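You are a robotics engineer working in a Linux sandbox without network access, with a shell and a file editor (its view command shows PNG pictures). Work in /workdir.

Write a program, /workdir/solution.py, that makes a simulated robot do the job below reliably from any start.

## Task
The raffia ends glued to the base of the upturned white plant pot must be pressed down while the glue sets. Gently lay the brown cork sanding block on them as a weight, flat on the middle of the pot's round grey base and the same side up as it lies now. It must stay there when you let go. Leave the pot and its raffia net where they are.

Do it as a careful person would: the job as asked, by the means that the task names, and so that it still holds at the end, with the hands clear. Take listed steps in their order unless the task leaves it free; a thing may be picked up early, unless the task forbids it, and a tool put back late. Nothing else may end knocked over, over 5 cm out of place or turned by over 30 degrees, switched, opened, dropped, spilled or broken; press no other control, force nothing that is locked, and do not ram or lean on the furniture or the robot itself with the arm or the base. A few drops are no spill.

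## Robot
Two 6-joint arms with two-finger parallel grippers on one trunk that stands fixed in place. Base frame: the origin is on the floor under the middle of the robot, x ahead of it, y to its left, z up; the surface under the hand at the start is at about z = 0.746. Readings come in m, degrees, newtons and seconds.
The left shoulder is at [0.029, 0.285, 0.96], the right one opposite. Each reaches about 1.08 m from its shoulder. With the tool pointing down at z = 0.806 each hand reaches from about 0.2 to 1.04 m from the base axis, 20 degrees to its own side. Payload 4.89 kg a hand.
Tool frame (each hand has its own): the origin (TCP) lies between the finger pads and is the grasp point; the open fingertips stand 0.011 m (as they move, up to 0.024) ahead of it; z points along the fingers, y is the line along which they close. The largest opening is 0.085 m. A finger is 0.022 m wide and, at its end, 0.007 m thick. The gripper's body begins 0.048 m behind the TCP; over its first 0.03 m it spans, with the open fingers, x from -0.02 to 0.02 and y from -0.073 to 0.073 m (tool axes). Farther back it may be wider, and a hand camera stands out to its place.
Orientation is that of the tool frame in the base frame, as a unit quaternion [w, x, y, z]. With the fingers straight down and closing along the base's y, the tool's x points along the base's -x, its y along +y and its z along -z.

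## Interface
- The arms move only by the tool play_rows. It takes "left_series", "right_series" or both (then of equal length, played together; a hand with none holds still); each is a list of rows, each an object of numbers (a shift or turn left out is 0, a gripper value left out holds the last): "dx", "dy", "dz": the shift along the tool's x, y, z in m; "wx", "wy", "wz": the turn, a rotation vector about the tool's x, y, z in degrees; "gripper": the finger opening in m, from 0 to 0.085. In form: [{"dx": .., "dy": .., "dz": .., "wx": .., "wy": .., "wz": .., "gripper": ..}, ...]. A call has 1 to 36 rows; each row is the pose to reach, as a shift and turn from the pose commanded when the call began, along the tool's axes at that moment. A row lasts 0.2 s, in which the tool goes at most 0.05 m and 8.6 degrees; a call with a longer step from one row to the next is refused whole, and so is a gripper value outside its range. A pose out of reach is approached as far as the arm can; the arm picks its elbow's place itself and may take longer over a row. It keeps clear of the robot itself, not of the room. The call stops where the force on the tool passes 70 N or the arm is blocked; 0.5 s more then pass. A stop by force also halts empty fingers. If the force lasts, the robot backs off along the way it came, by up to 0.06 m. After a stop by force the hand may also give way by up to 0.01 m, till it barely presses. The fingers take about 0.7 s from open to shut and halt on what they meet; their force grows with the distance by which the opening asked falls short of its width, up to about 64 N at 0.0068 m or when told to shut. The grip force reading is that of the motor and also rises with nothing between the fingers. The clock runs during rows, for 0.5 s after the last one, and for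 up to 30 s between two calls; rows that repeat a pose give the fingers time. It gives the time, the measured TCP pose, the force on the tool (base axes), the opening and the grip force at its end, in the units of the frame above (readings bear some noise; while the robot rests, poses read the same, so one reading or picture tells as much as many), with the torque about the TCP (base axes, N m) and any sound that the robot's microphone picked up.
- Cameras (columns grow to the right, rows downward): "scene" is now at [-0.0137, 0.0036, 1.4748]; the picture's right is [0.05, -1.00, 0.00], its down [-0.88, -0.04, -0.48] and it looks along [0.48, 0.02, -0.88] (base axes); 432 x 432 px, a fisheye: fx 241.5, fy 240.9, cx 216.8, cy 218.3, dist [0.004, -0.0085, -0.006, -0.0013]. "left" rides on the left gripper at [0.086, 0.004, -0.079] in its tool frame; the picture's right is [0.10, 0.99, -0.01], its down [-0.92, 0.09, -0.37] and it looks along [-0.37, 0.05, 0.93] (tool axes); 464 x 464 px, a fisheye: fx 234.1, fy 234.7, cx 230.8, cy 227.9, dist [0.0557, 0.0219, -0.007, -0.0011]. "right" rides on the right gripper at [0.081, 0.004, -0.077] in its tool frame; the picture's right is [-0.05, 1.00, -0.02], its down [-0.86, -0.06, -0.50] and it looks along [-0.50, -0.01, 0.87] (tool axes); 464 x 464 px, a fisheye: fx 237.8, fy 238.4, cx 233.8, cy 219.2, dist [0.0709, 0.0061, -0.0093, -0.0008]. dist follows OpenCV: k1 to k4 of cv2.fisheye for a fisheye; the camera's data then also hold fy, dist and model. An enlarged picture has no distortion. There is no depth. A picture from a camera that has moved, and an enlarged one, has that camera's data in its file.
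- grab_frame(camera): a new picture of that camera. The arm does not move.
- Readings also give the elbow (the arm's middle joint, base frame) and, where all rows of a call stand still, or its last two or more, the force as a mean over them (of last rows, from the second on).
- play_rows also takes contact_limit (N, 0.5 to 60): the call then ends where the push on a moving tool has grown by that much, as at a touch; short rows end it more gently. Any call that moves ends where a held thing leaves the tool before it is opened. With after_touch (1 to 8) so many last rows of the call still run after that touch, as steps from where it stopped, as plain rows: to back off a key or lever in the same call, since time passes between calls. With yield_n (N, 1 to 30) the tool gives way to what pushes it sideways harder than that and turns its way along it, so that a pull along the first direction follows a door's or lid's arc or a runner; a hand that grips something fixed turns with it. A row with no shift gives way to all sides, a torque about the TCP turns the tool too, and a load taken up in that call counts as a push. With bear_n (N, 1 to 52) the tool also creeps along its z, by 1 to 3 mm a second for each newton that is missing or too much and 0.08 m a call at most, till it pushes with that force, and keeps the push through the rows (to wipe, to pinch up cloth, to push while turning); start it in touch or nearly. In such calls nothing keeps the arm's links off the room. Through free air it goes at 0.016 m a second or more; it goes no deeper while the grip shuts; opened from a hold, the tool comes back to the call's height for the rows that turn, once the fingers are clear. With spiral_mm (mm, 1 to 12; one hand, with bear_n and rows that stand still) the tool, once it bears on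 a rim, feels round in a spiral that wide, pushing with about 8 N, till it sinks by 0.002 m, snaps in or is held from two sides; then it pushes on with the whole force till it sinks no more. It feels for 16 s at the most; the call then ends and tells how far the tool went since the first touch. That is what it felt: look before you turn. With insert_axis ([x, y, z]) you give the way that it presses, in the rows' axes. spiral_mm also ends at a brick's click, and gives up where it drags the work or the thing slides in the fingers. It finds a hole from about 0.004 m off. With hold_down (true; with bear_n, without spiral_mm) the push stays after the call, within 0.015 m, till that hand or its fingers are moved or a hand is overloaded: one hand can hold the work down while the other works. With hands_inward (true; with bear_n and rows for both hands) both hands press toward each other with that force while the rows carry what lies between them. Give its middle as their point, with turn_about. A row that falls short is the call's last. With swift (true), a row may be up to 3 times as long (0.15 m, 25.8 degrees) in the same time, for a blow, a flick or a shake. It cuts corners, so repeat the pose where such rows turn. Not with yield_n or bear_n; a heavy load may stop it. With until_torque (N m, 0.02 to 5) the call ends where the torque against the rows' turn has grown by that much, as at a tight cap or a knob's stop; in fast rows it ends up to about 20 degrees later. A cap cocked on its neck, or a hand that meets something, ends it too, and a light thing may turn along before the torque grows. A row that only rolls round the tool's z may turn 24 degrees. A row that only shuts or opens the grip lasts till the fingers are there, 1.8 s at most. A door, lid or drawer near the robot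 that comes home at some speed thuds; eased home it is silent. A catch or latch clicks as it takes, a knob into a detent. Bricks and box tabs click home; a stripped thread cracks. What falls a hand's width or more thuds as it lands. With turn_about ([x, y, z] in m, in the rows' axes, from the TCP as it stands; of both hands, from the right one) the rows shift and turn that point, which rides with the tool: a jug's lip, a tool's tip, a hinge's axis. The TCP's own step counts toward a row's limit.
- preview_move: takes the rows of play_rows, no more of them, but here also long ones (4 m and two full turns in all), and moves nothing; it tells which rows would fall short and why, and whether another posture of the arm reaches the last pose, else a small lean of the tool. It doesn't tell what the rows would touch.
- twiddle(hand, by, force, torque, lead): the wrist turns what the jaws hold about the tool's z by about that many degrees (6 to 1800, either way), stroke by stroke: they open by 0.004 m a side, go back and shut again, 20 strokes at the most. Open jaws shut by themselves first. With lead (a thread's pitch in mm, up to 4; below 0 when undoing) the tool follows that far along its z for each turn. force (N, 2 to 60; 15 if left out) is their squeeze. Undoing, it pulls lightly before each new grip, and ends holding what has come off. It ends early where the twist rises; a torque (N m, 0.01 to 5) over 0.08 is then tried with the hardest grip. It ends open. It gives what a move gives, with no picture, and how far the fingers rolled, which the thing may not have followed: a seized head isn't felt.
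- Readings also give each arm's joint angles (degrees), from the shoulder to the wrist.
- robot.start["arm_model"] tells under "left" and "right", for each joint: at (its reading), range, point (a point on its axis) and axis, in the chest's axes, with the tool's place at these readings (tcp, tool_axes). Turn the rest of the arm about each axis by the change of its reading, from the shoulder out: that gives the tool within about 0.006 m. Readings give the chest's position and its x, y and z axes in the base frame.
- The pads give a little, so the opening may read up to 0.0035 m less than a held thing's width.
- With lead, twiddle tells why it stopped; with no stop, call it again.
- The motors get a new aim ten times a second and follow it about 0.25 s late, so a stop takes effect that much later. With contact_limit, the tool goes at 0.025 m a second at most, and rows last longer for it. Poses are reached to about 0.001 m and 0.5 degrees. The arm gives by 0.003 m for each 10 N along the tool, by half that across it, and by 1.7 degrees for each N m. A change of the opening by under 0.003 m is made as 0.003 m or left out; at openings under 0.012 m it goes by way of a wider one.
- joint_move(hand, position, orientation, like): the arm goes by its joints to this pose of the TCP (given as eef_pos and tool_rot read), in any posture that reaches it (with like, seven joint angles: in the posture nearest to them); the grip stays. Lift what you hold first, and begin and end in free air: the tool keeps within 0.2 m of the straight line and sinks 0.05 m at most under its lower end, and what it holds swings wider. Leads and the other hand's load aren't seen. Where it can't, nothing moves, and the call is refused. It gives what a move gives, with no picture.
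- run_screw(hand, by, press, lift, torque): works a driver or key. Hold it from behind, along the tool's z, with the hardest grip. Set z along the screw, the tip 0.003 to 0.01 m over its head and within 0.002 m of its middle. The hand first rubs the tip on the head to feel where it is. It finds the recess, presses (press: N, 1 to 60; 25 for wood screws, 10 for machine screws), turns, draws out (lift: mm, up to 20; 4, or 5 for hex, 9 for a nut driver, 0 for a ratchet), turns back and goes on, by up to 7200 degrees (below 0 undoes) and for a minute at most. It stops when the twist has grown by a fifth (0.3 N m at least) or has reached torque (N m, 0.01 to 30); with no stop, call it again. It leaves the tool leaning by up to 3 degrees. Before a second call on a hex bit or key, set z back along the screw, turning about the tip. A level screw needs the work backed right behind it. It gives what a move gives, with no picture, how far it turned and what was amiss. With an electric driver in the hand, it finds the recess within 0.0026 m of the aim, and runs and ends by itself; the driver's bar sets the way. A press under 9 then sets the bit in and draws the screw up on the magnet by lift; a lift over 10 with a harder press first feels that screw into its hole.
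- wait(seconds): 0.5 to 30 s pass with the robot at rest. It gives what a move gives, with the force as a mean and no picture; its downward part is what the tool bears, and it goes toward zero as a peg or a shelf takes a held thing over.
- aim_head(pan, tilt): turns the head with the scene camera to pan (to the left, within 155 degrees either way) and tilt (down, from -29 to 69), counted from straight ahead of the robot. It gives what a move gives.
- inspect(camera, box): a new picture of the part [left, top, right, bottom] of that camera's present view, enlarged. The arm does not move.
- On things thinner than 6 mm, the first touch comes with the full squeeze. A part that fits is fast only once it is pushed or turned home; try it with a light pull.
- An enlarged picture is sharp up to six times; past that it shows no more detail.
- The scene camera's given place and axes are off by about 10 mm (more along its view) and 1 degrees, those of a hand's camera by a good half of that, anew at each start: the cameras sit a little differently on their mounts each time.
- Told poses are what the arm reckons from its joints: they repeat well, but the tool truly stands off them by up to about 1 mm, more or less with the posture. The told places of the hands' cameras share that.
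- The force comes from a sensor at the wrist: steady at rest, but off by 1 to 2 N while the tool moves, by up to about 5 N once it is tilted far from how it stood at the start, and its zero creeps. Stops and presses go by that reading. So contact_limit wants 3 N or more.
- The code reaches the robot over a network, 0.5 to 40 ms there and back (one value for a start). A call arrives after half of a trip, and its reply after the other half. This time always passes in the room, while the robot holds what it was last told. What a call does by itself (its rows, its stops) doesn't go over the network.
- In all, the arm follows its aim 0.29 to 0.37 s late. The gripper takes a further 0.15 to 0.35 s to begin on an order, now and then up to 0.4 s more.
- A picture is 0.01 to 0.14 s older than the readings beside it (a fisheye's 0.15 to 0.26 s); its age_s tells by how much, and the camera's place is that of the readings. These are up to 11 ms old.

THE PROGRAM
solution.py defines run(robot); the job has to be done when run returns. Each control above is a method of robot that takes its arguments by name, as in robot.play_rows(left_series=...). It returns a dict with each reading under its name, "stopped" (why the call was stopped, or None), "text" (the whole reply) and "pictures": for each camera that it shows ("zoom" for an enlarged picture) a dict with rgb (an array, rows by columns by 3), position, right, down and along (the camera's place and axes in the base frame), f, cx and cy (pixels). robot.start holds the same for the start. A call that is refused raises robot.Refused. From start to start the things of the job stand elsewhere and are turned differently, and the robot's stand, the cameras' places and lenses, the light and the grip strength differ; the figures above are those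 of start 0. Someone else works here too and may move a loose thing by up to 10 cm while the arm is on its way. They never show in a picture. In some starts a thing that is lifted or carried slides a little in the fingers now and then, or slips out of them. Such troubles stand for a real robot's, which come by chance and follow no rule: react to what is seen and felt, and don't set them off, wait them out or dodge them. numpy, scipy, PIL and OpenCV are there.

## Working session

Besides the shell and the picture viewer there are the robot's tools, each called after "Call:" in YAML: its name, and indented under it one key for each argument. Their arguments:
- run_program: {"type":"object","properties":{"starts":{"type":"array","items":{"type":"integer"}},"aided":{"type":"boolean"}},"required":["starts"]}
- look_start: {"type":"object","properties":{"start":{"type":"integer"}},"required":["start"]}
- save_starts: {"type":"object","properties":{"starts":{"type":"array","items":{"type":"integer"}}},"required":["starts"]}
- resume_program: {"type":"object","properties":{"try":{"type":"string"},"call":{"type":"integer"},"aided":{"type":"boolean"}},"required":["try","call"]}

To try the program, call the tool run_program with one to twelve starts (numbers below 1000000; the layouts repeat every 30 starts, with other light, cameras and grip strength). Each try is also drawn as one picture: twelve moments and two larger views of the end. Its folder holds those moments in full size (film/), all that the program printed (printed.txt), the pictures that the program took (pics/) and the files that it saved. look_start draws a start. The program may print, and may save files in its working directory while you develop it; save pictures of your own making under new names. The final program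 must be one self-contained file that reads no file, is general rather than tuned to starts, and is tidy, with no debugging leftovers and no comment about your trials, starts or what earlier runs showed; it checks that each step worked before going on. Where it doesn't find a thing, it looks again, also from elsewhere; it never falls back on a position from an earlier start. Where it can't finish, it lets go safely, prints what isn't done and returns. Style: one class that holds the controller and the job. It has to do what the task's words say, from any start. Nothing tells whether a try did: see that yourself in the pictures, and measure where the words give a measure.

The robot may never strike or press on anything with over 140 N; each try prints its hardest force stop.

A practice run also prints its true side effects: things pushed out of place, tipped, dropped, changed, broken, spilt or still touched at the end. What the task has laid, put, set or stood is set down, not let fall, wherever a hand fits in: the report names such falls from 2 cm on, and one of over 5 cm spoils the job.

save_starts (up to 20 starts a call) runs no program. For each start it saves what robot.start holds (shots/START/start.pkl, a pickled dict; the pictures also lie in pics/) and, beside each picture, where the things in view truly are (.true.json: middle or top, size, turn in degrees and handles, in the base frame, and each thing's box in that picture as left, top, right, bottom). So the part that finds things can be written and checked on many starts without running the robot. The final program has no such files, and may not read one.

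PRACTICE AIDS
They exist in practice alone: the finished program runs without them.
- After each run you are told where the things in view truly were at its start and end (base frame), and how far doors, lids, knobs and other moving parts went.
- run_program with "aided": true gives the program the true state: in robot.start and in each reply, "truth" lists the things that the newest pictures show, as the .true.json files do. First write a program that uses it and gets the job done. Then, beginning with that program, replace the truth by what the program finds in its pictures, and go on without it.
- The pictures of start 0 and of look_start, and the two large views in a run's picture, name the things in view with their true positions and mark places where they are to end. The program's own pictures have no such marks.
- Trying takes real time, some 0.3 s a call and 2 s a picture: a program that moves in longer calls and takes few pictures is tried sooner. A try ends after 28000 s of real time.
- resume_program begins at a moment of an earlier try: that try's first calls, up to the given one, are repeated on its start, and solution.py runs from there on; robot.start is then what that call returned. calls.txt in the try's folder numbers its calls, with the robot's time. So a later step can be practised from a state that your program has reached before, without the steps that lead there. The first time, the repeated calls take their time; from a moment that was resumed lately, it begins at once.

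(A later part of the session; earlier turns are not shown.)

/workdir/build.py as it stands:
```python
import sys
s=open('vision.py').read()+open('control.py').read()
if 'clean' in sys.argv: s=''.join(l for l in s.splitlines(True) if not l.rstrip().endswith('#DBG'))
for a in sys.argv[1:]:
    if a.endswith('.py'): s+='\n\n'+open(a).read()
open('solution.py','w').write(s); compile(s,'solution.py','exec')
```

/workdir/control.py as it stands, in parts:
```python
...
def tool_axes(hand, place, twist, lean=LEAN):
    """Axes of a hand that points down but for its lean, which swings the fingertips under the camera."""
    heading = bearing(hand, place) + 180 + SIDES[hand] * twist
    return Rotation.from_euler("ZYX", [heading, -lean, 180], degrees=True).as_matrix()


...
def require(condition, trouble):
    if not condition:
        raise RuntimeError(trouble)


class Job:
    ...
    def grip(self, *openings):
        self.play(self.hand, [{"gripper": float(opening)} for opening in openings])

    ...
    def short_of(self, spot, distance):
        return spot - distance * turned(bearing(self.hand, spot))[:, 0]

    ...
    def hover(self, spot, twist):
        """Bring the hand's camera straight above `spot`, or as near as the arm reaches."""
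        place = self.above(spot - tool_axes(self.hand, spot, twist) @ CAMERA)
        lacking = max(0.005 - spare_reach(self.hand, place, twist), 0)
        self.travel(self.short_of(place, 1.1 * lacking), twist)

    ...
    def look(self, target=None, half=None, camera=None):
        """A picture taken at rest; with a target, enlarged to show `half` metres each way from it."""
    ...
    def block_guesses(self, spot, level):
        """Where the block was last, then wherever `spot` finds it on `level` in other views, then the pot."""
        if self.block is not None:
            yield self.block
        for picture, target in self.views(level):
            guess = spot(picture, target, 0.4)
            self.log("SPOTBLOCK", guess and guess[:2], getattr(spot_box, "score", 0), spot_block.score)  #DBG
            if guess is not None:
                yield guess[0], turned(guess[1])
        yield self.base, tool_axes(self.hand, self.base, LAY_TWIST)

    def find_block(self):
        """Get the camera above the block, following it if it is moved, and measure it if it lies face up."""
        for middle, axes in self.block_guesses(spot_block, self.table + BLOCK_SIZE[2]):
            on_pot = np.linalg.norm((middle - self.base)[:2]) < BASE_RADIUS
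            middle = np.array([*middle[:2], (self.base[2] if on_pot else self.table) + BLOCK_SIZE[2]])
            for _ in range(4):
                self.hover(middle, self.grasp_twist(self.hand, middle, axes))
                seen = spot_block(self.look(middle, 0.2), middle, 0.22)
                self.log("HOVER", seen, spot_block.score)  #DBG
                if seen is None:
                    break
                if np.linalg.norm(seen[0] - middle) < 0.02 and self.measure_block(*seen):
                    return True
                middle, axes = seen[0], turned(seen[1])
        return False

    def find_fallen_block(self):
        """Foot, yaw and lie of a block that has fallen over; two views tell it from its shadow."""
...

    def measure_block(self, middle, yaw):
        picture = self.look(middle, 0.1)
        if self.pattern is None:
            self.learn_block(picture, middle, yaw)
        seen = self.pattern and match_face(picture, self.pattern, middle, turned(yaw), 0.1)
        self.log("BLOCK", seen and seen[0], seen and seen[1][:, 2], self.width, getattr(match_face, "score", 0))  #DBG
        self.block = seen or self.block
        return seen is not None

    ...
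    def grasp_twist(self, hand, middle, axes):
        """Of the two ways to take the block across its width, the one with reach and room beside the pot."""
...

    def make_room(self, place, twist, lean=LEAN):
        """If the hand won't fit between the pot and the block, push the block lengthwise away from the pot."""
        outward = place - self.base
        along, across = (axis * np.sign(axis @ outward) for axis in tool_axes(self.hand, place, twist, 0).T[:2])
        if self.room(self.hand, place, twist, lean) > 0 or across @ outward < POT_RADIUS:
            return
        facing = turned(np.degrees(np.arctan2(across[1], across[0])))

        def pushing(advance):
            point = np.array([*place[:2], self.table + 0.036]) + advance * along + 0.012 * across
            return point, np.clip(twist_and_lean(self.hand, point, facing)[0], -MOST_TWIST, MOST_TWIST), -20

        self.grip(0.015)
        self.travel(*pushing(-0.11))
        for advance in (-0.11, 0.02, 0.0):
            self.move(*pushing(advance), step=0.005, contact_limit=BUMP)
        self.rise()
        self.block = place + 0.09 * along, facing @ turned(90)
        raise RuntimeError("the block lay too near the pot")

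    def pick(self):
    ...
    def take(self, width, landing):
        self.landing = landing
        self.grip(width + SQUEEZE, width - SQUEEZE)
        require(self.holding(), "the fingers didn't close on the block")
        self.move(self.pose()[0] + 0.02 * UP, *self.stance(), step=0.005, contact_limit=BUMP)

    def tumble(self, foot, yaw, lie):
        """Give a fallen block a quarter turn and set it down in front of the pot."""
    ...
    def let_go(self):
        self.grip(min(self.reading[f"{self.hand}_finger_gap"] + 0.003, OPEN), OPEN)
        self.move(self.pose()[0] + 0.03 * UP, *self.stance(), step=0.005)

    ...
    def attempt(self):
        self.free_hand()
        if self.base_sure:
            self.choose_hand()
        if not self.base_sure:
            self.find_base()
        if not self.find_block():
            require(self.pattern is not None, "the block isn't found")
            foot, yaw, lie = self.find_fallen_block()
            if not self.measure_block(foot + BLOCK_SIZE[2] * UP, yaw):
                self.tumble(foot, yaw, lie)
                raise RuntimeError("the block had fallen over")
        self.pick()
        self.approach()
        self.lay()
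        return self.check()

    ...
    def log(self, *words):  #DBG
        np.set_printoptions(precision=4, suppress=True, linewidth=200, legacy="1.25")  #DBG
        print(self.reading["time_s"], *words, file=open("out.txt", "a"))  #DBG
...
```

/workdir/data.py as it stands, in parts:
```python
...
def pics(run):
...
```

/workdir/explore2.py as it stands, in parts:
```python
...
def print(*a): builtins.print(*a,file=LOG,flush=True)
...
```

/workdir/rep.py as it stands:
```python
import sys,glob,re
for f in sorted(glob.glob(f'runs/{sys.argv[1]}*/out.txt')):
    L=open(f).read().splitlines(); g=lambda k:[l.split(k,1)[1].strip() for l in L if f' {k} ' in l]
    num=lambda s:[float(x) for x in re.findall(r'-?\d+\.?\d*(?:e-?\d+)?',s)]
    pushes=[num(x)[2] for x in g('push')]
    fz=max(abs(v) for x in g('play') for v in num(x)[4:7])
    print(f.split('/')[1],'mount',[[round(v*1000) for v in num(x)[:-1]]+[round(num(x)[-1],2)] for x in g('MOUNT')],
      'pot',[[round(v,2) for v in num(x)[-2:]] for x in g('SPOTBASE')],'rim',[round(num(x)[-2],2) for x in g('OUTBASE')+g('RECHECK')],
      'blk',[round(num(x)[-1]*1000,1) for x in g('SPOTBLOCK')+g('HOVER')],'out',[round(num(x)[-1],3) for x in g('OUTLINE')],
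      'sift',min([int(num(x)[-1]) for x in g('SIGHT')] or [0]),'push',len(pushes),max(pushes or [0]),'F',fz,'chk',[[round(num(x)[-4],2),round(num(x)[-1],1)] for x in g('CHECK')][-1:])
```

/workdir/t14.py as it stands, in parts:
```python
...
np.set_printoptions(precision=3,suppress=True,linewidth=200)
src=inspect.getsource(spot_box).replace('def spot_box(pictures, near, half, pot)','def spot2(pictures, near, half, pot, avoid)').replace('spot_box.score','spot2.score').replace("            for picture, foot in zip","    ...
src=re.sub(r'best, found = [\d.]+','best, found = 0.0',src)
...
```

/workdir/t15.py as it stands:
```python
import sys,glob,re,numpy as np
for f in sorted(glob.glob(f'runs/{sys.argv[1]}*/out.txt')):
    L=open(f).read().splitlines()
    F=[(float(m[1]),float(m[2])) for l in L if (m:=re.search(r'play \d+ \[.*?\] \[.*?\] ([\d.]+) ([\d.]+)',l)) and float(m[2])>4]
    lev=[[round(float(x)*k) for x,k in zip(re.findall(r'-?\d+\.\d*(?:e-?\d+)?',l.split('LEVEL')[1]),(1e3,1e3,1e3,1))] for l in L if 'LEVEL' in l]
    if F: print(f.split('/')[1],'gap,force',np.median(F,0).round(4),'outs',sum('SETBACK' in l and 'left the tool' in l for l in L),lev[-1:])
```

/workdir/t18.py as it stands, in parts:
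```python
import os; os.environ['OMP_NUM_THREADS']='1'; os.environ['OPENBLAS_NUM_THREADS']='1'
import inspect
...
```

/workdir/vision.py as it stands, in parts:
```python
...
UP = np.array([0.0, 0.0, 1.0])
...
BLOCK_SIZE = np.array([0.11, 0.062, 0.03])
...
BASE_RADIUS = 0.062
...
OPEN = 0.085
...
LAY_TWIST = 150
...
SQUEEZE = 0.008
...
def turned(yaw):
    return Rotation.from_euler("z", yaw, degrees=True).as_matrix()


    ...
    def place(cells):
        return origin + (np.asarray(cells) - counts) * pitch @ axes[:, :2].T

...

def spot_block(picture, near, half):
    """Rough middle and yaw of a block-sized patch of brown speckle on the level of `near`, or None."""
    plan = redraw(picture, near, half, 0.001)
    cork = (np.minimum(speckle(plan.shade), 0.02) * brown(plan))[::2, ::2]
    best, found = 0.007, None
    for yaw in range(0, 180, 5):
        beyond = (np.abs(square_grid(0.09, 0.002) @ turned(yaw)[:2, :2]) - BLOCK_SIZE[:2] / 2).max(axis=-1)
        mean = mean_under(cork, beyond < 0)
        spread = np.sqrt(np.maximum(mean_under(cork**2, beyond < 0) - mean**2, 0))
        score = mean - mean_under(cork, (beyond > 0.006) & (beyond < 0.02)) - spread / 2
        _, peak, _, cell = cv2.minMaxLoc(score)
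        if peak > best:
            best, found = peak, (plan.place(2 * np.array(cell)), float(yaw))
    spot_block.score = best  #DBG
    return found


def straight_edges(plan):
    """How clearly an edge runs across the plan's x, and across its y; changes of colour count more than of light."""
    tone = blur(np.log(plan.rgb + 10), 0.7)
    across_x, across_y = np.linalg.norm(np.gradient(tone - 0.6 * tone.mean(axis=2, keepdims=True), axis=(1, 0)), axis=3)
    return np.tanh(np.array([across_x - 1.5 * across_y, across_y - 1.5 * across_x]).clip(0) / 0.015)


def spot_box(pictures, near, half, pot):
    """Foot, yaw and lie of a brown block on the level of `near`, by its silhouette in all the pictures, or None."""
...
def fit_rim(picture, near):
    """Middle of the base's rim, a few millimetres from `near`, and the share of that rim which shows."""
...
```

Call:
run_program:
  starts: [62,63,64,65,66,67,68,69,70,71,72,73]

```text
start 62: the program ran to its end; ended at 140 s after 111 calls; force stops 0; side effects: none; picture: runs/020_start62/film.png
truly, at the start (base frame, m): sanding block middle [0.597, 0.141, 0.771], turned 69.0 degrees; white plant pot base top [0.924, 0.057, 0.926], turned -95.0 degrees; wooden pressing stick middle [0.695, -0.326, 0.761], turned 113.0 degrees; raffia tail middle [0.861, -0.008, 0.861]; raffia tail middle [0.884, -0.042, 0.847]; raffia tail middle [0.862, 0.051, 0.878]; raffia tail middle [0.848, 0.069, 0.873]; raffia tail middle [0.85, 0.071, 0.871]; raffia tail middle [0.901, 0.039, 0.886]; raffia tail middle [0.949, -0.055, 0.853]; raffia tail middle [0.947, -0.046, 0.85]; raffia tail middle [0.941, 0.004, 0.882]; spare raffia strand middle [0.753, -0.485, 0.757]; raffia tail middle [0.962, -0.086, 0.839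]
truly, at the end (base frame, m): sanding block middle [0.925, 0.057, 0.946], turned 135.0 degrees; white plant pot base top [0.924, 0.057, 0.926], turned -95.0 degrees; art brush middle [0.682, -0.578, 0.76], turned 97.0 degrees
Done: the block lies 0 mm off the middle, tilted by 1 degrees.

start 63: the program ran to its end; ended at 144 s after 113 calls; force stops 0; side effects: none; picture: runs/020_start63/film.png
truly, at the start (base frame, m): sanding block middle [0.518, 0.184, 0.775], turned 25.0 degrees; white plant pot base top [0.893, 0.127, 0.931], turned -91.0 degrees; raffia tail middle [0.834, 0.058, 0.865]; wooden pressing stick middle [0.693, -0.284, 0.765], turned 85.0 degrees; raffia tail middle [0.854, 0.065, 0.875]; raffia tail middle [0.831, 0.117, 0.882]; raffia tail middle [0.86, 0.025, 0.851]; raffia tail middle [0.815, 0.134, 0.877]; raffia tail middle [0.871, 0.107, 0.891]
truly, at the end (base frame, m): sanding block middle [0.893, 0.127, 0.95], turned 139.0 degrees; white plant pot base top [0.893, 0.127, 0.931], turned -91.0 degrees; art brush middle [0.654, -0.523, 0.765], turned 81.0 degrees
Done: the block lies 1 mm off the middle, tilted by 1 degrees.

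start 64: the program ran to its end; ended at 143 s after 110 calls; force stops 0; side effects: none; picture: runs/020_start64/film.png
truly, at the start (base frame, m): sanding block middle [0.579, 0.2, 0.77], turned 5.0 degrees; white plant pot base top [0.875, 0.111, 0.926], turned -91.0 degrees; raffia tail middle [0.81, 0.205, 0.855]; raffia tail middle [0.782, 0.197, 0.846]; raffia tail middle [0.816, 0.042, 0.86]; raffia tail middle [0.825, 0.186, 0.875]; wooden pressing stick middle [0.713, -0.26, 0.761], turned 87.0 degrees; raffia tail middle [0.817, 0.238, 0.819]; raffia tail middle [0.836, 0.049, 0.87]; raffia tail middle [0.842, 0.009, 0.846]; raffia tail middle [0.841, 0.218, 0.839]; raffia tail middle [0.795, 0.156, 0.862]; raffia tail middle [0.813, 0.1, 0.877]; raffia tail middle [0.798, 0.118, 0.873]; raffia tail middle [0.8, 0.119, 0.87]; raffia tail middle [0.894, 0.26, 0.844]
truly, at the end (base frame, m): sanding block middle [0.874, 0.111, 0.945], turned 138.0 degrees; white plant pot base top [0.875, 0.111, 0.926], turned -91.0 degrees; art brush middle [0.657, -0.514, 0.76], turned 98.0 degrees
Done: the block lies 1 mm off the middle, tilted by 0 degrees.

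start 65: the program ran to its end; ended at 166 s after 114 calls; force stops 0; side effects: none; picture: runs/020_start65/film.png
truly, at the start (base frame, m): sanding block middle [0.641, 0.055, 0.768], turned -22.0 degrees; white plant pot base top [0.883, 0.09, 0.924], turned -90.0 degrees; raffia tail middle [0.816, 0.183, 0.853]; raffia tail middle [0.789, 0.175, 0.844]; raffia tail middle [0.831, 0.165, 0.873]; raffia tail middle [0.823, 0.217, 0.818]; raffia tail middle [0.847, 0.198, 0.838]; raffia tail middle [0.802, 0.134, 0.86]; raffia tail middle [0.9, 0.24, 0.843]; wooden pressing stick middle [0.673, -0.321, 0.759], turned 100.0 degrees; raffia tail middle [0.89, 0.212, 0.833]; raffia tail middle [0.806, 0.096, 0.871]; raffia tail middle [0.808, 0.098, 0.868]; raffia tail middle [0.903, 0.199, 0.836]; raffia tail middle [0.821, 0.079, 0.875]; raffia tail middle [0.931, 0.211, 0.825]
truly, at the end (base frame, m): sanding block middle [0.883, 0.089, 0.943], turned -42.0 degrees; white plant pot base top [0.883, 0.09, 0.924], turned -90.0 degrees; art brush middle [0.656, -0.572, 0.758], turned 131.0 degrees
Done: the block lies 1 mm off the middle, tilted by 1 degrees.

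start 66: the program ran to its end; ended at 231 s after 183 calls; force stops 0; side effects: none; picture: runs/020_start66/film.png
truly, at the start (base frame, m): 
truly, at the end (base frame, m): sanding block middle [0.901, 0.171, 0.939], turned 142.0 degrees; white plant pot base top [0.9, 0.172, 0.92], turned -87.0 degrees
Setback: stopped in row 7 (left hand): the held thing left the tool; the commanded pose is now the measured one.
Setback: stopped in row 6 (left hand): the held thing left the tool; the commanded pose is now the measured one.
Setback: stopped in row 13 (left hand): the held thing left the tool; the commanded pose is now the measured one.
Done: the block lies 1 mm off the middle, tilted by 1 degrees.

start 67: the program ran to its end; ended at 161 s after 113 calls; force stops 0; side effects: none; picture: runs/020_start67/film.png
truly, at the start (base frame, m): sanding block middle [0.635, -0.09, 0.769], turned -21.0 degrees; white plant pot base top [0.84, 0.2, 0.925], turned -84.0 degrees; raffia tail middle [0.763, 0.198, 0.872]; raffia tail middle [0.765, 0.2, 0.869]; raffia tail middle [0.755, 0.235, 0.861]; raffia tail middle [0.78, 0.183, 0.876]; raffia tail middle [0.738, 0.274, 0.845]; raffia tail middle [0.781, 0.269, 0.874]; raffia tail middle [0.764, 0.286, 0.854]; raffia tail middle [0.821, 0.178, 0.885]; raffia tail middle [0.791, 0.125, 0.859]; raffia tail middle [0.81, 0.134, 0.869]; wooden pressing stick middle [0.707, -0.266, 0.76], turned 95.0 degrees; raffia tail middle [0.793, 0.303, 0.838]; raffia tail middle [0.767, 0.32, 0.818]
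truly, at the end (base frame, m): sanding block middle [0.84, 0.198, 0.944], turned -37.0 degrees; white plant pot base top [0.84, 0.2, 0.925], turned -84.0 degrees; glue stick middle [0.621, 0.727, 0.761], turned 6.0 degrees; glue stick tray middle [0.631, 0.726, 0.761], turned -84.0 degrees; glue stick middle [0.64, 0.725, 0.761], turned 6.0 degrees; glue stick middle [0.658, 0.731, 0.761], turned 6.0 degrees
Done: the block lies 1 mm off the middle, tilted by 1 degrees.

start 68: the program ran to its end; ended at 202 s after 155 calls; force stops 0; side effects: none; picture: runs/020_start68/film.png
truly, at the start (base frame, m): sanding block middle [0.633, 0.097, 0.771], turned -101.0 degrees; white plant pot base top [0.928, 0.037, 0.927], turned -91.0 degrees; raffia tail middle [0.869, -0.032, 0.861]; wooden pressing stick middle [0.716, -0.36, 0.761], turned 91.0 degrees
truly, at the end (base frame, m): sanding block middle [0.927, 0.037, 0.946], turned -45.0 degrees; white plant pot base top [0.928, 0.037, 0.927], turned -91.0 degrees
Setback: stopped in row 5 (left hand): the held thing left the tool; the commanded pose is now the measured one.
Setback: stopped in row 10 (left hand): the held thing left the tool; the commanded pose is now the measured one.
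Done: the block lies 1 mm off the middle, tilted by 1 degrees.

start 69: the program ran to its end; ended at 144 s after 106 calls; force stops 0; side effects: none; picture: runs/020_start69/film.png
truly, at the start (base frame, m): sanding block middle [0.514, 0.066, 0.76], turned 168.0 degrees; white plant pot base top [0.865, 0.034, 0.916], turned -97.0 degrees; wooden pressing stick middle [0.626, -0.344, 0.75], turned 64.0 degrees; raffia tail middle [0.799, -0.029, 0.85]; raffia tail middle [0.781, 0.129, 0.836]; raffia tail middle [0.822, 0.114, 0.865]; raffia tail middle [0.809, 0.134, 0.845]; raffia tail middle [0.822, -0.064, 0.836]; raffia tail middle [0.82, -0.024, 0.86]; raffia tail middle [0.789, 0.087, 0.851]; raffia tail middle [0.788, 0.049, 0.862]; raffia tail middle [0.802, 0.03, 0.867]; raffia tail middle [0.791, 0.05, 0.86]; raffia tail middle [0.819, 0.166, 0.809]; raffia tail middle [0.841, 0.017, 0.876]; raffia tail middle [0.842, 0.145, 0.829]
truly, at the end (base frame, m): sanding block middle [0.864, 0.034, 0.935], turned -47.0 degrees; white plant pot base top [0.865, 0.034, 0.916], turned -97.0 degrees; art brush middle [0.618, -0.564, 0.75], turned 80.0 degrees
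Done: the block lies 1 mm off the middle, tilted by 0 degrees.

start 70: the program ran to its end; ended at 225 s after 174 calls; force stops 0; side effects: none; picture: runs/020_start70/film.png
truly, at the start (base frame, m): 
truly, at the end (base frame, m): sanding block middle [0.861, 0.095, 0.931], turned 137.0 degrees; white plant pot base top [0.862, 0.095, 0.912], turned -89.0 degrees
Setback: the block has slid in the fingers.
Setback: stopped in row 4 (left hand): the held thing left the tool; the commanded pose is now the measured one.
Done: the block lies 1 mm off the middle, tilted by 1 degrees.

start 71: the program ran to its end; ended at 142 s after 109 calls; force stops 0; side effects: none; picture: runs/020_start71/film.png
truly, at the start (base frame, m): sanding block middle [0.576, 0.051, 0.773], turned -116.0 degrees; white plant pot base top [0.859, 0.075, 0.929], turned -90.0 degrees; raffia tail middle [0.765, 0.16, 0.849]; raffia tail middle [0.807, 0.15, 0.878]; raffia tail middle [0.792, 0.168, 0.858]; raffia tail middle [0.778, 0.12, 0.865]; raffia tail middle [0.781, 0.081, 0.876]; raffia tail middle [0.783, 0.083, 0.873]; raffia tail middle [0.799, 0.202, 0.822]; raffia tail middle [0.823, 0.183, 0.842]; raffia tail middle [0.797, 0.064, 0.88]; raffia tail middle [0.876, 0.225, 0.847]; raffia tail middle [0.866, 0.197, 0.838]; raffia tail middle [0.837, 0.056, 0.889]; raffia tail middle [0.879, 0.184, 0.841]; raffia tail middle [0.821, 0.013, 0.873]
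truly, at the end (base frame, m): sanding block middle [0.859, 0.076, 0.948], turned -45.0 degrees; white plant pot base top [0.859, 0.075, 0.929], turned -90.0 degrees; art brush middle [0.636, -0.538, 0.763], turned 120.0 degrees
Done: the block lies 0 mm off the middle, tilted by 2 degrees.

start 72: the program ran to its end; ended at 144 s after 109 calls; force stops 0; side effects: none; picture: runs/020_start72/film.png
truly, at the start (base frame, m): sanding block middle [0.756, -0.021, 0.764], turned 104.0 degrees; white plant pot base top [0.889, 0.215, 0.92], turned -83.0 degrees; raffia tail middle [0.786, 0.288, 0.84]; raffia tail middle [0.829, 0.283, 0.869]; raffia tail middle [0.812, 0.3, 0.849]; raffia tail middle [0.804, 0.25, 0.856]; raffia tail middle [0.812, 0.212, 0.867]; raffia tail middle [0.813, 0.214, 0.864]; raffia tail middle [0.829, 0.197, 0.871]; raffia tail middle [0.841, 0.318, 0.833]; raffia tail middle [0.815, 0.334, 0.813]; raffia tail middle [0.87, 0.193, 0.88]; raffia tail middle [0.889, 0.366, 0.838]; raffia tail middle [0.882, 0.337, 0.829]; raffia tail middle [0.897, 0.326, 0.832]; raffia tail middle [0.859, 0.149, 0.864]
truly, at the end (base frame, m): sanding block middle [0.889, 0.214, 0.939], turned 145.0 degrees; white plant pot base top [0.889, 0.215, 0.92], turned -83.0 degrees
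Done: the block lies 0 mm off the middle, tilted by 1 degrees.

start 73: the program ran to its end; ended at 156 s after 117 calls; force stops 0; side effects: none; picture: runs/020_start73/film.png
truly, at the start (base frame, m): sanding block middle [0.441, -0.132, 0.77], turned -8.0 degrees; white plant pot base top [0.885, -0.009, 0.926], turned -96.0 degrees; raffia tail middle [0.8, 0.085, 0.846]; raffia tail middle [0.809, 0.043, 0.862]; raffia tail middle [0.841, 0.071, 0.875]; raffia tail middle [0.809, 0.005, 0.873]; raffia tail middle [0.828, 0.09, 0.855]; raffia tail middle [0.811, 0.006, 0.87]
truly, at the end (base frame, m): sanding block middle [0.886, -0.01, 0.945], turned 131.0 degrees; white plant pot base top [0.885, -0.009, 0.926], turned -96.0 degrees; art brush middle [0.607, -0.614, 0.76], turned 96.0 degrees
Done: the block lies 1 mm off the middle, tilted by 2 degrees.
```

```bash
cd /workdir && python t15.py 020; python rep.py 020 | cut -c1-230; for r in 011_start36 020_start66; do echo $r; awk '/ play /{ if ($0 ~ /0\.06[0-9]* [0-9][0-9]\./) print }' runs/$r/out.txt | cut -c1-85 | head -9; done; grep -n "SQUEEZE\|step=0.0[12]" control_v1.py vision_v1.py
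```

```text
020_start62 gap,force [ 0.062 44.1  ] outs 0 [[1, 0, -3, 30]]
020_start63 gap,force [ 0.0619 28.4   ] outs 0 [[2, -1, -2, 30]]
020_start64 gap,force [ 0.062 56.3  ] outs 0 [[0, -1, -1, 29]]
020_start65 gap,force [ 0.0623 19.8   ] outs 0 [[1, 0, -3, 30]]
020_start66 gap,force [ 0.062 33.2  ] outs 3 [[2, 0, -3, 30]]
020_start67 gap,force [6.20e-02 7.03e+01] outs 0 [[1, -2, -3, 30]]
020_start68 gap,force [ 0.062 47.8  ] outs 2 [[0, -1, 0, 27]]
020_start69 gap,force [6.20e-02 6.29e+01] outs 0 [[-1, 0, 0, 27]]
020_start70 gap,force [ 0.062 34.2  ] outs 1 [[0, 0, 0, 28]]
020_start71 gap,force [ 0.0619 20.5   ] outs 0 [[2, 0, -3, 31]]
020_start72 gap,force [ 0.0619 48.9   ] outs 0 [[2, -1, -3, 30]]
020_start73 gap,force [ 0.062 49.   ] outs 0 [[2, 0, -3, 30]]
020_start62 mount [[6, 3, 6, 0.75]] pot [[0.27, 0.16]] rim [0.94, 0.98, 0.78] blk [15.0, 15.5, 15.3] out [0.094] sift 302 push 12 -0.4 F 2.5 chk [[0.64, 0.8]]
020_start63 mount [[-4, -6, 8, 0.69]] pot [[0.26, 0.16]] rim [0.95, 0.98, 0.76] blk [14.2, 16.0, 16.1] out [0.087] sift 346 push 12 0.6 F 4.5 chk [[0.64, 1.0]]
020_start64 mount [[-7, -3, -2, 0.75]] pot [[0.26, 0.13]] rim [0.88, 0.98, 0.75] blk [13.9, 15.5, 15.7] out [0.106] sift 270 push 11 0.9 F 2.1 chk [[0.64, 0.5]]
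020_start65 mount [[-9, 2, 9, 0.68]] pot [[0.14, 0.1]] rim [0.94, 0.98, 0.84] blk [7.7, 15.0] out [0.082] sift 297 push 13 2.2 F 3.2 chk [[0.67, 1.2]]
020_start66 mount [[6, 4, 0, 0.71]] pot [[0.24, 0.14]] rim [0.9, 0.97, 0.81] blk [8.9, 16.1, 15.9, 16.2, 15.9, 15.8, 16.0] out [0.113] sift 284 push 13 0.1 F 2.1 chk [[0.64, 1.0]]
020_start67 mount [[-6, 3, -1, 0.7]] pot [[0.28, 0.17]] rim [0.95, 0.97, 0.72] blk [12.3, 14.5] out [0.105] sift 242 push 13 2.6 F 2.6 chk [[0.69, 1.0]]
020_start68 mount [[-3, 1, 4, 0.69]] pot [[0.27, 0.17]] rim [0.93, 0.97, 0.75] blk [14.5, 15.5, 15.5, 15.4, 15.4] out [0.116] sift 302 push 12 3.3 F 7.8 chk [[0.61, 1.4]]
020_start69 mount [[2, -3, -2, 0.64]] pot [[0.18, 0.14]] rim [0.82, 0.97, 0.67] blk [10.8, 11.8] out [0.102] sift 230 push 10 2.6 F 4.0 chk [[0.64, 0.4]]
020_start70 mount [[-6, 2, 3, 0.74]] pot [[0.28, 0.12]] rim [0.78, 0.97, 0.76, 0.8, 0.77] blk [14.8, 16.2, 16.4, 16.3, 16.3] out [0.112] sift 301 push 14 6.5 F 6.9 chk [[0.67, 1.0]]
020_start71 mount [[9, 8, -11, 0.7]] pot [[0.3, 0.18]] rim [0.93, 0.98, 0.72] blk [13.0, 16.3, 16.3] out [0.054] sift 286 push 11 0.2 F 2.9 chk [[0.64, 2.0]]
020_start72 mount [[6, -2, -12, 0.76]] pot [[0.28, 0.15]] rim [0.94, 0.97, 0.82] blk [13.4, 15.5] out [0.104] sift 345 push 13 2.6 F 2.3 chk [[0.61, 0.9]]
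020_start73 mount [[0, 2, 6, 0.7]] pot [[0.27, 0.14]] rim [0.97, 0.97, 0.76] blk [14.8, 12.8] out [0.088] sift 261 push 15 1.7 F 2.7 chk [[0.64, 1.5]]
011_start36
80.1 play 2 [0.6501, -0.176, 0.7735] [-1.2, 0.4, 2.9] 0.0624 65.1 [28.3, 54.9, 0.0, 7
81.7 play 5 [0.6497, -0.1759, 0.797] [-1.5, 0.4, 0.9] 0.0624 66.1 [28.5, 52.9, 0.0, 7
85.1 play 14 [0.6491, -0.1759, 1.0057] [-1.1, 1.3, 1.8] 0.0624 65.8 [28.5, 39.9, 0.0,
89.7 play 20 [0.7221, 0.1961, 1.0052] [-1.3, 1.3, 2.0] 0.0624 65.6 [1.6, 18.7, 0.0, 1
94.7 play 10 [0.9018, 0.1712, 0.9963] [-1.9, 0.8, 1.4] 0.0624 65.4 [3.1, 42.6, 0.0, 6
97.5 play 5 [0.9016, 0.1706, 0.9784] [-1.7, 1.8, 1.7] 0.0624 65.2 [3.2, 43.5, 0.0, 64
100.6 play 7 [0.9012, 0.1714, 0.9578] [-1.5, 1.1, 0.9] 0.0624 64.9 [3.2, 44.3, 0.0, 6
102.4 play 1 [0.9011, 0.1715, 0.9566] [-1.5, 0.8, 1.1] 0.062 65.6 [3.2, 44.4, 0.0, 66
104.2 play 1 [0.9013, 0.1716, 0.9557] [-1.3, 0.7, 0.9] 0.062 65.6 [3.2, 44.4, 0.0, 66
020_start66
78.2 play 2 [0.6506, -0.177, 0.775] [-0.1, 1.4, -0.4] 0.062 33.2 [28.5, 54.9, 0.0, 73
79.8 play 5 [0.6501, -0.1769, 0.7947] [0.4, 0.7, -2.0] 0.062 32.7 [28.5, 53.2, 0.0, 7
107.1 play 2 [0.652, -0.1746, 0.7745] [0.5, 0.7, -0.7] 0.062 33.2 [28.3, 54.7, 0.0, 7
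108.8 play 5 [0.652, -0.1744, 0.7944] [-0.3, 1.5, -1.9] 0.062 33.3 [28.4, 52.8, 0.0, 
136.3 play 2 [0.6514, -0.1695, 0.7751] [-0.2, 0.6, -0.6] 0.062 33.3 [28.6, 53.8, 0.0,
137.9 play 5 [0.6516, -0.1696, 0.7952] [0.3, 1.1, -1.3] 0.062 33.2 [28.6, 52.0, 0.0, 
141.5 play 15 [0.6523, -0.1695, 1.0085] [0.0, 0.6, -2.0] 0.062 33.1 [28.5, 38.3, 0.0,
170.1 play 2 [0.6357, 0.0326, 0.7745] [0.7, 1.1, -0.9] 0.062 33.1 [15.6, 40.8, 0.0, 1
171.7 play 5 [0.6355, 0.0327, 0.7945] [0.4, 1.1, -2.0] 0.062 33.2 [15.6, 38.4, 0.0, 1
control_v1.py:68:    def move(self, place, twist, lean=LEAN, step=0.025, hand=None, **guard):
control_v1.py:103:            self.move(self.above(place), *self.stance(), step=0.015)
control_v1.py:322:        self.grip(self.width + SQUEEZE, self.width - SQUEEZE)
control_v1.py:354:        self.move(*self.level_over_base(0.05), step=0.02)
vision_v1.py:34:SQUEEZE = 0.008
```

```bash
cd /workdir && cat > t19.py <<'E'
import os; os.environ['OMP_NUM_THREADS']='1'
import inspect,glob
from vision import *; from data import *
src=inspect.getsource(spot_block).replace('def spot_block(picture, near, half)','def spot2(picture, near, half, blk)').replace('spot_block.score','spot2.score')
src=src.replace("    best, found = 0.007, None","    best, found = 0, None; T=F=0; G=np.stack(np.meshgrid(*[np.arange(len(cork))]*2),-1); M=np.linalg.norm((plan.place(2*G)-blk)[...,:2],axis=-1)<.1")
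src=src.replace("        _, peak,","        T=max(T,score[M].max()); F=max(F,score[~M].max())\n        _, peak,").replace("return found","return T,F")
exec(src)
out=[]; done=set()
for run in sorted(glob.glob('runs/0*/pics.pkl')):
    run=run[:-9]; n=run.split('start')[1]
    if n in done: continue
    try: L=list(pics(run)); blk=next(b for *_,b in L if b is not None)[0]; sc=[p for fn,p,*_ in L if fn=='views'][1]
    except Exception as e: continue
    done.add(n); T,F=spot2(sc,np.array([.68,0,blk[2]]),.4,blk); out.append((round(float(T)*1e3,1),round(float(F)*1e3,1),n))
print(sorted(out))
E
python t19.py
```

```text
[(7.6, 2.1, '65'), (7.9, 3.0, '6'), (8.8, 2.1, '66'), (9.2, 2.0, '5'), (9.3, 1.4, '36'), (10.0, 2.1, '44'), (10.7, 2.2, '69'), (10.7, 2.6, '7'), (11.3, 2.3, '38'), (11.5, 2.5, '35'), (11.9, 2.7, '37'), (12.2, 1.9, '34'), (12.2, 1.9, '45'), (12.3, 2.4, '15'), (12.3, 4.2, '67'), (12.7, 3.6, '12'), (12.8, 4.4, '1'), (12.8, 4.9, '2'), (13.0, 3.4, '71'), (13.0, 4.7, '42'), (13.2, 2.5, '9'), (13.3, 3.9, '72'), (13.4, 3.4, '61'), (13.4, 5.0, '31'), (13.5, 2.4, '33'), (13.5, 3.2, '41'), (13.8, 3.5, '64'), (14.0, 3.2, '43'), (14.1, 2.3, '3'), (14.1, 3.7, '10'), (14.1, 4.4, '4'), (14.2, 4.6, '63'), (14.3, 4.8, '40'), (14.4, 4.7, '68'), (14.5, 5.0, '0'), (14.6, 3.7, '73'), (14.7, 3.1, '39'), (14.7, 4.3, '70'), (14.8, 4.1, '32'), (14.8, 4.6, '11'), (14.9, 3.3, '13'), (14.9, 3.8, '30'), (14.9, 4.4, '8'), (15.0, 3.0, '14'), (15.0, 3.0, '62'), (15.6, 3.4, '60')]
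```

```bash
cd /workdir && python - <<'E'
def rep(a,b):
    global s
    assert s.count(a)==1,a
    s=s.replace(a,b)
s=open('vision.py').read()
rep("def spot_block(picture, near, half):","def spot_block(picture, near, half, least=0.003):")
rep("best, found = 0.007, None","best, found = least, None")
rep("SQUEEZE = 0.008","SQUEEZE = 0.01")
rep('''    across_x, across_y = np.linalg.norm(np.gradient(tone - 0.6 * tone.mean(axis=2, keepdims=True), axis=(1, 0)), axis=3)
''','''    tone -= 0.6 * tone.mean(axis=2, keepdims=True)
    across_x, across_y = np.linalg.norm(np.gradient(tone, axis=(1, 0)), axis=3)
''')
open('vision.py','w').write(s)
s=open('control.py').read()
rep("self.grip(width + SQUEEZE, width - SQUEEZE)","self.grip(width + SQUEEZE, width - SQUEEZE)")
rep('[{"gripper": float(opening)} for','[{"gripper": float(min(opening, OPEN))} for')
rep('self.grip(min(self.reading[f"{self.hand}_finger_gap"] + 0.003, OPEN), OPEN)','self.grip(self.reading[f"{self.hand}_finger_gap"] + 0.003, OPEN)')
i=s.index("    def find_block(self):"); j=s.index("    def measure_block(self")
s=s[:i]+'''    def search(self, guesses, close_in):
        """What `close_in` finds at the first of the guesses that holds, or None."""
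        for guess in guesses:
            try:
                found = close_in(*guess)
            except RuntimeError as trouble:
                print(f"A place can't be looked at: {trouble}.")
                continue
            if found is not None:
                return found
        return None

    def close_in_on_face(self, middle, axes):
        """Get the camera above the block, following it if it is moved, and measure it if it lies face up."""
        on_pot = np.linalg.norm((middle - self.base)[:2]) < BASE_RADIUS
        middle = np.array([*middle[:2], (self.base[2] if on_pot else self.table) + BLOCK_SIZE[2]])
        for _ in range(4):
            self.hover(middle, self.grasp_twist(self.hand, middle, axes))
            seen = spot_block(self.look(middle, 0.2), middle, 0.22, least=0.007)
            self.log("HOVER", seen, spot_block.score)  #DBG
            if seen is None:
                break
            if np.linalg.norm(seen[0] - middle) < 0.02 and self.measure_block(*seen):
                return self.block
            middle, axes = seen[0], turned(seen[1])
        return None

    def close_in_on_fallen(self, middle, _axes):
        """Foot, yaw and lie of a block that has fallen over; two views tell it from its shadow."""
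        foot = np.array([*middle[:2], self.table])
        for _ in range(3):
            pictures = []
            for distance in (0.1, 0.0):
                self.hover(self.short_of(foot, distance), LAY_TWIST)
                pictures.append(self.look(foot, 0.2))
            seen = spot_box(pictures, foot, 0.22, self.base)
            self.log("BOX", seen and (*seen[:2], seen[2].size[2]), spot_box.score)  #DBG
            if seen is None:
                break
            if np.linalg.norm(seen[0] - foot) < 0.03:
                self.block = seen[0], turned(seen[1])
                return seen
            foot = seen[0]
        return None

'''+s[j:]
rep('''        if not self.find_block():
            require(self.pattern is not None, "the block isn't found")
            foot, yaw, lie = self.find_fallen_block()
            if not self.measure_block(foot + BLOCK_SIZE[2] * UP, yaw):
                self.tumble(foot, yaw, lie)
                raise RuntimeError("the block had fallen over")
        self.pick()
''','''        self.find_block()
        self.pick()
''')
rep('''    def make_room(self''','''    def find_block(self):
        """Find the block lying face up; one that has fallen over gets a turn toward that instead."""
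        if self.search(self.block_guesses(spot_block, self.table + BLOCK_SIZE[2]), self.close_in_on_face):
            return
        require(self.pattern is not None, "the block isn't found")
        guesses = self.block_guesses(lambda picture, *area: spot_box([picture], *area, self.base), self.table)
        fallen = self.search(guesses, self.close_in_on_fallen)
        require(fallen is not None, "the block isn't found again")
        foot, yaw, lie = fallen
        if not self.measure_block(foot + BLOCK_SIZE[2] * UP, yaw):
            self.tumble(foot, yaw, lie)
            raise RuntimeError("the block had fallen over")

    def make_room(self''')
open('control.py','w').write(s)
E
cat > h6.py <<'E'
class Test(Job):
    def views(self,level):
        for i,v in enumerate(super().views(level)):
            if i>=3: yield v
def run(robot): Test(robot).run()
E
python build.py h6.py
```

```text
(no output)
```

Call:
run_program:
  starts: [31,65,73]
  aided: true

```text
start 31: the program ran to its end; ended at 1012 s after 753 calls; force stops 0; side effects: none; picture: runs/021_start31/film.png
truly, at the start (base frame, m): sanding block middle [0.718, -0.102, 0.761], turned -78.0 degrees; white plant pot base top [0.95, 0.077, 0.917], turned -93.0 degrees
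truly, at the end (base frame, m): sanding block middle [0.718, -0.102, 0.761], turned -78.0 degrees; white plant pot base top [0.95, 0.077, 0.917], turned -93.0 degrees
Setback: the block isn't found.
Setback: the block isn't found.
Setback: the block isn't found.
Setback: the block isn't found.
Setback: the block isn't found.
Setback: the block isn't found.
Setback: the block isn't found.
Setback: the block isn't found.
Setback: the block isn't found.
Setback: the block isn't found.
Setback: the block isn't found.
Setback: the block isn't found.
Setback: the block isn't found.
Setback: the block isn't found.
Setback: the block isn't found.
Setback: the block isn't found.
Setback: the block isn't found.
Setback: the block isn't found.
Setback: the block isn't found.
Setback: the block isn't found.
Not done: the block doesn't lie on the middle of the pot's base.

start 65: the program ran to its end; ended at 188 s after 142 calls; force stops 0; side effects: none; picture: runs/021_start65/film.png
truly, at the start (base frame, m): sanding block middle [0.641, 0.055, 0.768], turned -22.0 degrees; white plant pot base top [0.883, 0.09, 0.924], turned -90.0 degrees; raffia tail middle [0.816, 0.183, 0.853]; raffia tail middle [0.789, 0.175, 0.844]; raffia tail middle [0.831, 0.165, 0.873]; raffia tail middle [0.823, 0.217, 0.818]; raffia tail middle [0.847, 0.198, 0.838]; raffia tail middle [0.802, 0.134, 0.86]; raffia tail middle [0.9, 0.24, 0.843]; wooden pressing stick middle [0.673, -0.321, 0.759], turned 100.0 degrees; raffia tail middle [0.89, 0.212, 0.833]; raffia tail middle [0.806, 0.096, 0.871]; raffia tail middle [0.808, 0.098, 0.868]; raffia tail middle [0.903, 0.199, 0.836]; raffia tail middle [0.821, 0.079, 0.875]; raffia tail middle [0.931, 0.211, 0.825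]
truly, at the end (base frame, m): sanding block middle [0.882, 0.089, 0.943], turned -42.0 degrees; white plant pot base top [0.883, 0.09, 0.924], turned -90.0 degrees; art brush middle [0.656, -0.572, 0.758], turned 131.0 degrees
Done: the block lies 1 mm off the middle, tilted by 1 degrees.

start 73: the program ran to its end; ended at 828 s after 681 calls; force stops 0; side effects: none; picture: runs/021_start73/film.png
truly, at the start (base frame, m): sanding block middle [0.441, -0.132, 0.77], turned -8.0 degrees; white plant pot base top [0.885, -0.009, 0.926], turned -96.0 degrees; raffia tail middle [0.8, 0.085, 0.846]; raffia tail middle [0.809, 0.043, 0.862]; raffia tail middle [0.841, 0.071, 0.875]; raffia tail middle [0.809, 0.005, 0.873]; raffia tail middle [0.828, 0.09, 0.855]; raffia tail middle [0.811, 0.006, 0.87]
truly, at the end (base frame, m): sanding block middle [0.441, -0.132, 0.77], turned -8.0 degrees; white plant pot base top [0.885, -0.009, 0.926], turned -96.0 degrees; art brush middle [0.607, -0.614, 0.76], turned 96.0 degrees
Setback: the block isn't found.
Setback: the block isn't found.
Setback: the block isn't found.
Setback: the block isn't found.
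Setback: the block isn't found.
Setback: the block isn't found.
Setback: the block isn't found.
Setback: the block isn't found.
Setback: the block isn't found.
Setback: the block isn't found.
Setback: the block isn't found.
Setback: the block isn't found.
Setback: the block isn't found.
Setback: the block isn't found.
Setback: the block isn't found.
Setback: the block isn't found.
Setback: the block isn't found.
Setback: the block isn't found.
Setback: the block isn't found.
Setback: the block isn't found.
Not done: the block doesn't lie on the middle of the pot's base.
```

```bash
cd /workdir && for r in runs/021*; do echo $r; grep -E "SPOT|HOVER" $r/out.txt | cut -c1-110 | head -9; done
```

```text
runs/021_start31
28.5 SPOTBASE [0.938 0.08  0.92 ] (0.10062089562416077, 0.09236809)
66.3 SPOTBLOCK None 0 0.003
70.5 SPOTBLOCK None 0 0.003
74.5 SPOTBLOCK None 0 0.003
80.8 HOVER None 0.007
104.7 SPOTBLOCK None 0 0.003
108.7 SPOTBLOCK None 0 0.003
112.8 SPOTBLOCK (array([ 0.342 , -0.146 ,  0.7757]), 135.0) 0 0.003521439852192998
122.3 HOVER None 0.007
runs/021_start65
30.6 SPOTBASE [0.898 0.084 0.92 ] (0.12082193046808243, 0.078952305)
69.1 SPOTBLOCK (array([0.64  , 0.062 , 0.7859]), 160.0) 0 0.003856194205582142
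85.3 HOVER (array([0.64  , 0.056 , 0.7859]), 160.0) 0.014850199222564697
runs/021_start73
29.0 SPOTBASE [ 0.898 -0.016  0.92 ] (0.1928665190935135, 0.08348933)
67.8 SPOTBLOCK None 0 0.003
72.0 SPOTBLOCK None 0 0.003
76.2 SPOTBLOCK None 0 0.003
81.8 HOVER None 0.007
106.3 SPOTBLOCK None 0 0.003
110.4 SPOTBLOCK None 0 0.003
114.5 SPOTBLOCK None 0 0.003
120.0 HOVER None 0.007
```

```bash
cd /workdir && python - <<'E'
def rep(a,b):
    global s
    assert s.count(a)==1,a
    s=s.replace(a,b)
s=open('control.py').read()
rep('''"""Where the block was last, then wherever `spot` finds it on `level` in other views, then the pot."""''','''"""Where the block was last, where `spot` finds it on `level` in other views, the pot, the whole table."""''')
rep('''        yield self.base, tool_axes(self.hand, self.base, LAY_TWIST)
''','''        sweep = [np.array([x, y, level]) for x in (0.5, 0.72) for y in (0.22, 0.0, -0.22)]
        for place in (self.base, *sweep):
            yield place, tool_axes(self.hand, place, LAY_TWIST)
''')
open('control.py','w').write(s)
E
python build.py h6.py
```

```text
(no output)
```

Call:
run_program:
  starts: [31,73]
  aided: true

```text
start 31: the program ran to its end; ended at 206 s after 162 calls; force stops 0; side effects: none; picture: runs/022_start31/film.png
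truly, at the start (base frame, m): sanding block middle [0.718, -0.102, 0.761], turned -78.0 degrees; white plant pot base top [0.95, 0.077, 0.917], turned -93.0 degrees
truly, at the end (base frame, m): sanding block middle [0.95, 0.075, 0.936], turned -44.0 degrees; white plant pot base top [0.95, 0.077, 0.917], turned -93.0 degrees
Done: the block lies 1 mm off the middle, tilted by 1 degrees.

start 73: the program ran to its end; ended at 193 s after 158 calls; force stops 0; side effects: none; picture: runs/022_start73/film.png
truly, at the start (base frame, m): sanding block middle [0.441, -0.132, 0.77], turned -8.0 degrees; white plant pot base top [0.885, -0.009, 0.926], turned -96.0 degrees; raffia tail middle [0.8, 0.085, 0.846]; raffia tail middle [0.809, 0.043, 0.862]; raffia tail middle [0.841, 0.071, 0.875]; raffia tail middle [0.809, 0.005, 0.873]; raffia tail middle [0.828, 0.09, 0.855]; raffia tail middle [0.811, 0.006, 0.87]
truly, at the end (base frame, m): sanding block middle [0.886, -0.009, 0.945], turned 131.0 degrees; white plant pot base top [0.885, -0.009, 0.926], turned -96.0 degrees; art brush middle [0.607, -0.614, 0.76], turned 96.0 degrees
Done: the block lies 1 mm off the middle, tilted by 2 degrees.
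```

```bash
cd /workdir && cat > t20.py <<'E'
import glob
from vision import *; from data import *
np.set_printoptions(precision=2,suppress=True,linewidth=200)
rng=np.random.default_rng(0)
for run in sorted(glob.glob('runs/02[02]*'))+sorted(glob.glob('runs/010*')):
    P=[(p,base,rd['left_eef_pos'][2]-base[2]-.03) for fn,p,rd,base,block in pics(run) if base is not None and rd['left_finger_force']>4 and np.linalg.norm(rd['left_eef_pos'][:2]-base[:2])<.03][-3:]
    o=[]
    for p,base,h in P:
        m,s=fit_rim(p,base); o.append(f'h{h*1e3:.0f} {s:.2f} {np.linalg.norm(m-base)*1e3:.1f}')
    p,base,h=P[0]; F=[fit_rim(p,base+turned(rng.uniform(0,360))[:,0]*rng.uniform(.025,.1))[1] for _ in range(12)]
    print(run[5:],*o,'false',round(max(F),2),sep=' | ')
E
python t20.py
```

```text
020_start62 | h35 0.49 0.5 | h22 0.49 0.7 | h-2 0.57 0.4 | false | 0.43
020_start63 | h36 0.38 0.2 | h22 0.42 1.0 | h-1 0.57 0.9 | false | 0.41
020_start64 | h36 0.36 1.0 | h24 0.44 0.8 | h1 0.57 0.4 | false | 0.4
020_start65 | h37 0.33 1.6 | h22 0.35 0.6 | h-2 0.56 0.4 | false | 0.44
020_start66 | h37 0.42 3.7 | h22 0.47 0.8 | h-4 0.58 0.2 | false | 0.38
020_start67 | h37 0.34 0.9 | h23 0.46 0.8 | h-2 0.49 0.6 | false | 0.38
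020_start68 | h40 0.38 2.6 | h25 0.43 2.5 | h2 0.59 0.5 | false | 0.34
020_start69 | h41 0.43 0.2 | h26 0.47 0.8 | h4 0.62 0.4 | false | 0.44
020_start70 | h39 0.34 0.5 | h25 0.41 2.6 | h1 0.61 0.4 | false | 0.4
020_start71 | h36 0.36 1.5 | h21 0.42 2.4 | h-0 0.62 0.2 | false | 0.37
020_start72 | h35 0.43 0.9 | h22 0.47 1.2 | h-3 0.59 0.2 | false | 0.37
020_start73 | h36 0.44 1.4 | h22 0.43 1.0 | h-5 0.58 0.3 | false | 0.46
022_start31 | h36 0.36 3.5 | h26 0.44 1.6 | h3 0.65 0.2 | false | 0.39
022_start73 | h36 0.37 2.9 | h22 0.49 1.9 | h-4 0.57 0.4 | false | 0.38
010_start10 | h54 0.38 1.9 | h35 0.52 0.3 | h9 0.64 0.7 | false | 0.39
010_start11 | h46 0.46 0.3 | h26 0.44 1.2 | h-3 0.64 0.4 | false | 0.37
010_start12 | h52 0.46 2.2 | h31 0.54 0.5 | h1 0.58 0.6 | false | 0.37
010_start13 | h46 0.50 1.0 | h26 0.53 0.7 | h-1 0.67 1.1 | false | 0.38
010_start14 | h52 0.37 1.7 | h32 0.48 0.6 | h4 0.59 1.1 | false | 0.34
010_start15 | h46 0.37 0.5 | h27 0.42 0.6 | h-3 0.51 0.5 | false | 0.37
010_start30 | h46 0.36 2.4 | h26 0.35 1.1 | h-3 0.52 1.4 | false | 0.37
010_start31 | h52 0.56 0.9 | h32 0.59 0.2 | h6 0.62 0.4 | false | 0.46
010_start32 | h45 0.36 1.7 | h26 0.45 0.8 | h-1 0.58 0.1 | false | 0.39
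010_start33 | h46 0.38 1.6 | h26 0.37 0.9 | h-3 0.53 1.0 | false | 0.37
010_start34 | h46 0.47 0.1 | h26 0.34 1.5 | h-4 0.52 0.9 | false | 0.4
010_start35 | h46 0.41 3.0 | h26 0.37 0.6 | h-2 0.51 0.5 | false | 0.34
```

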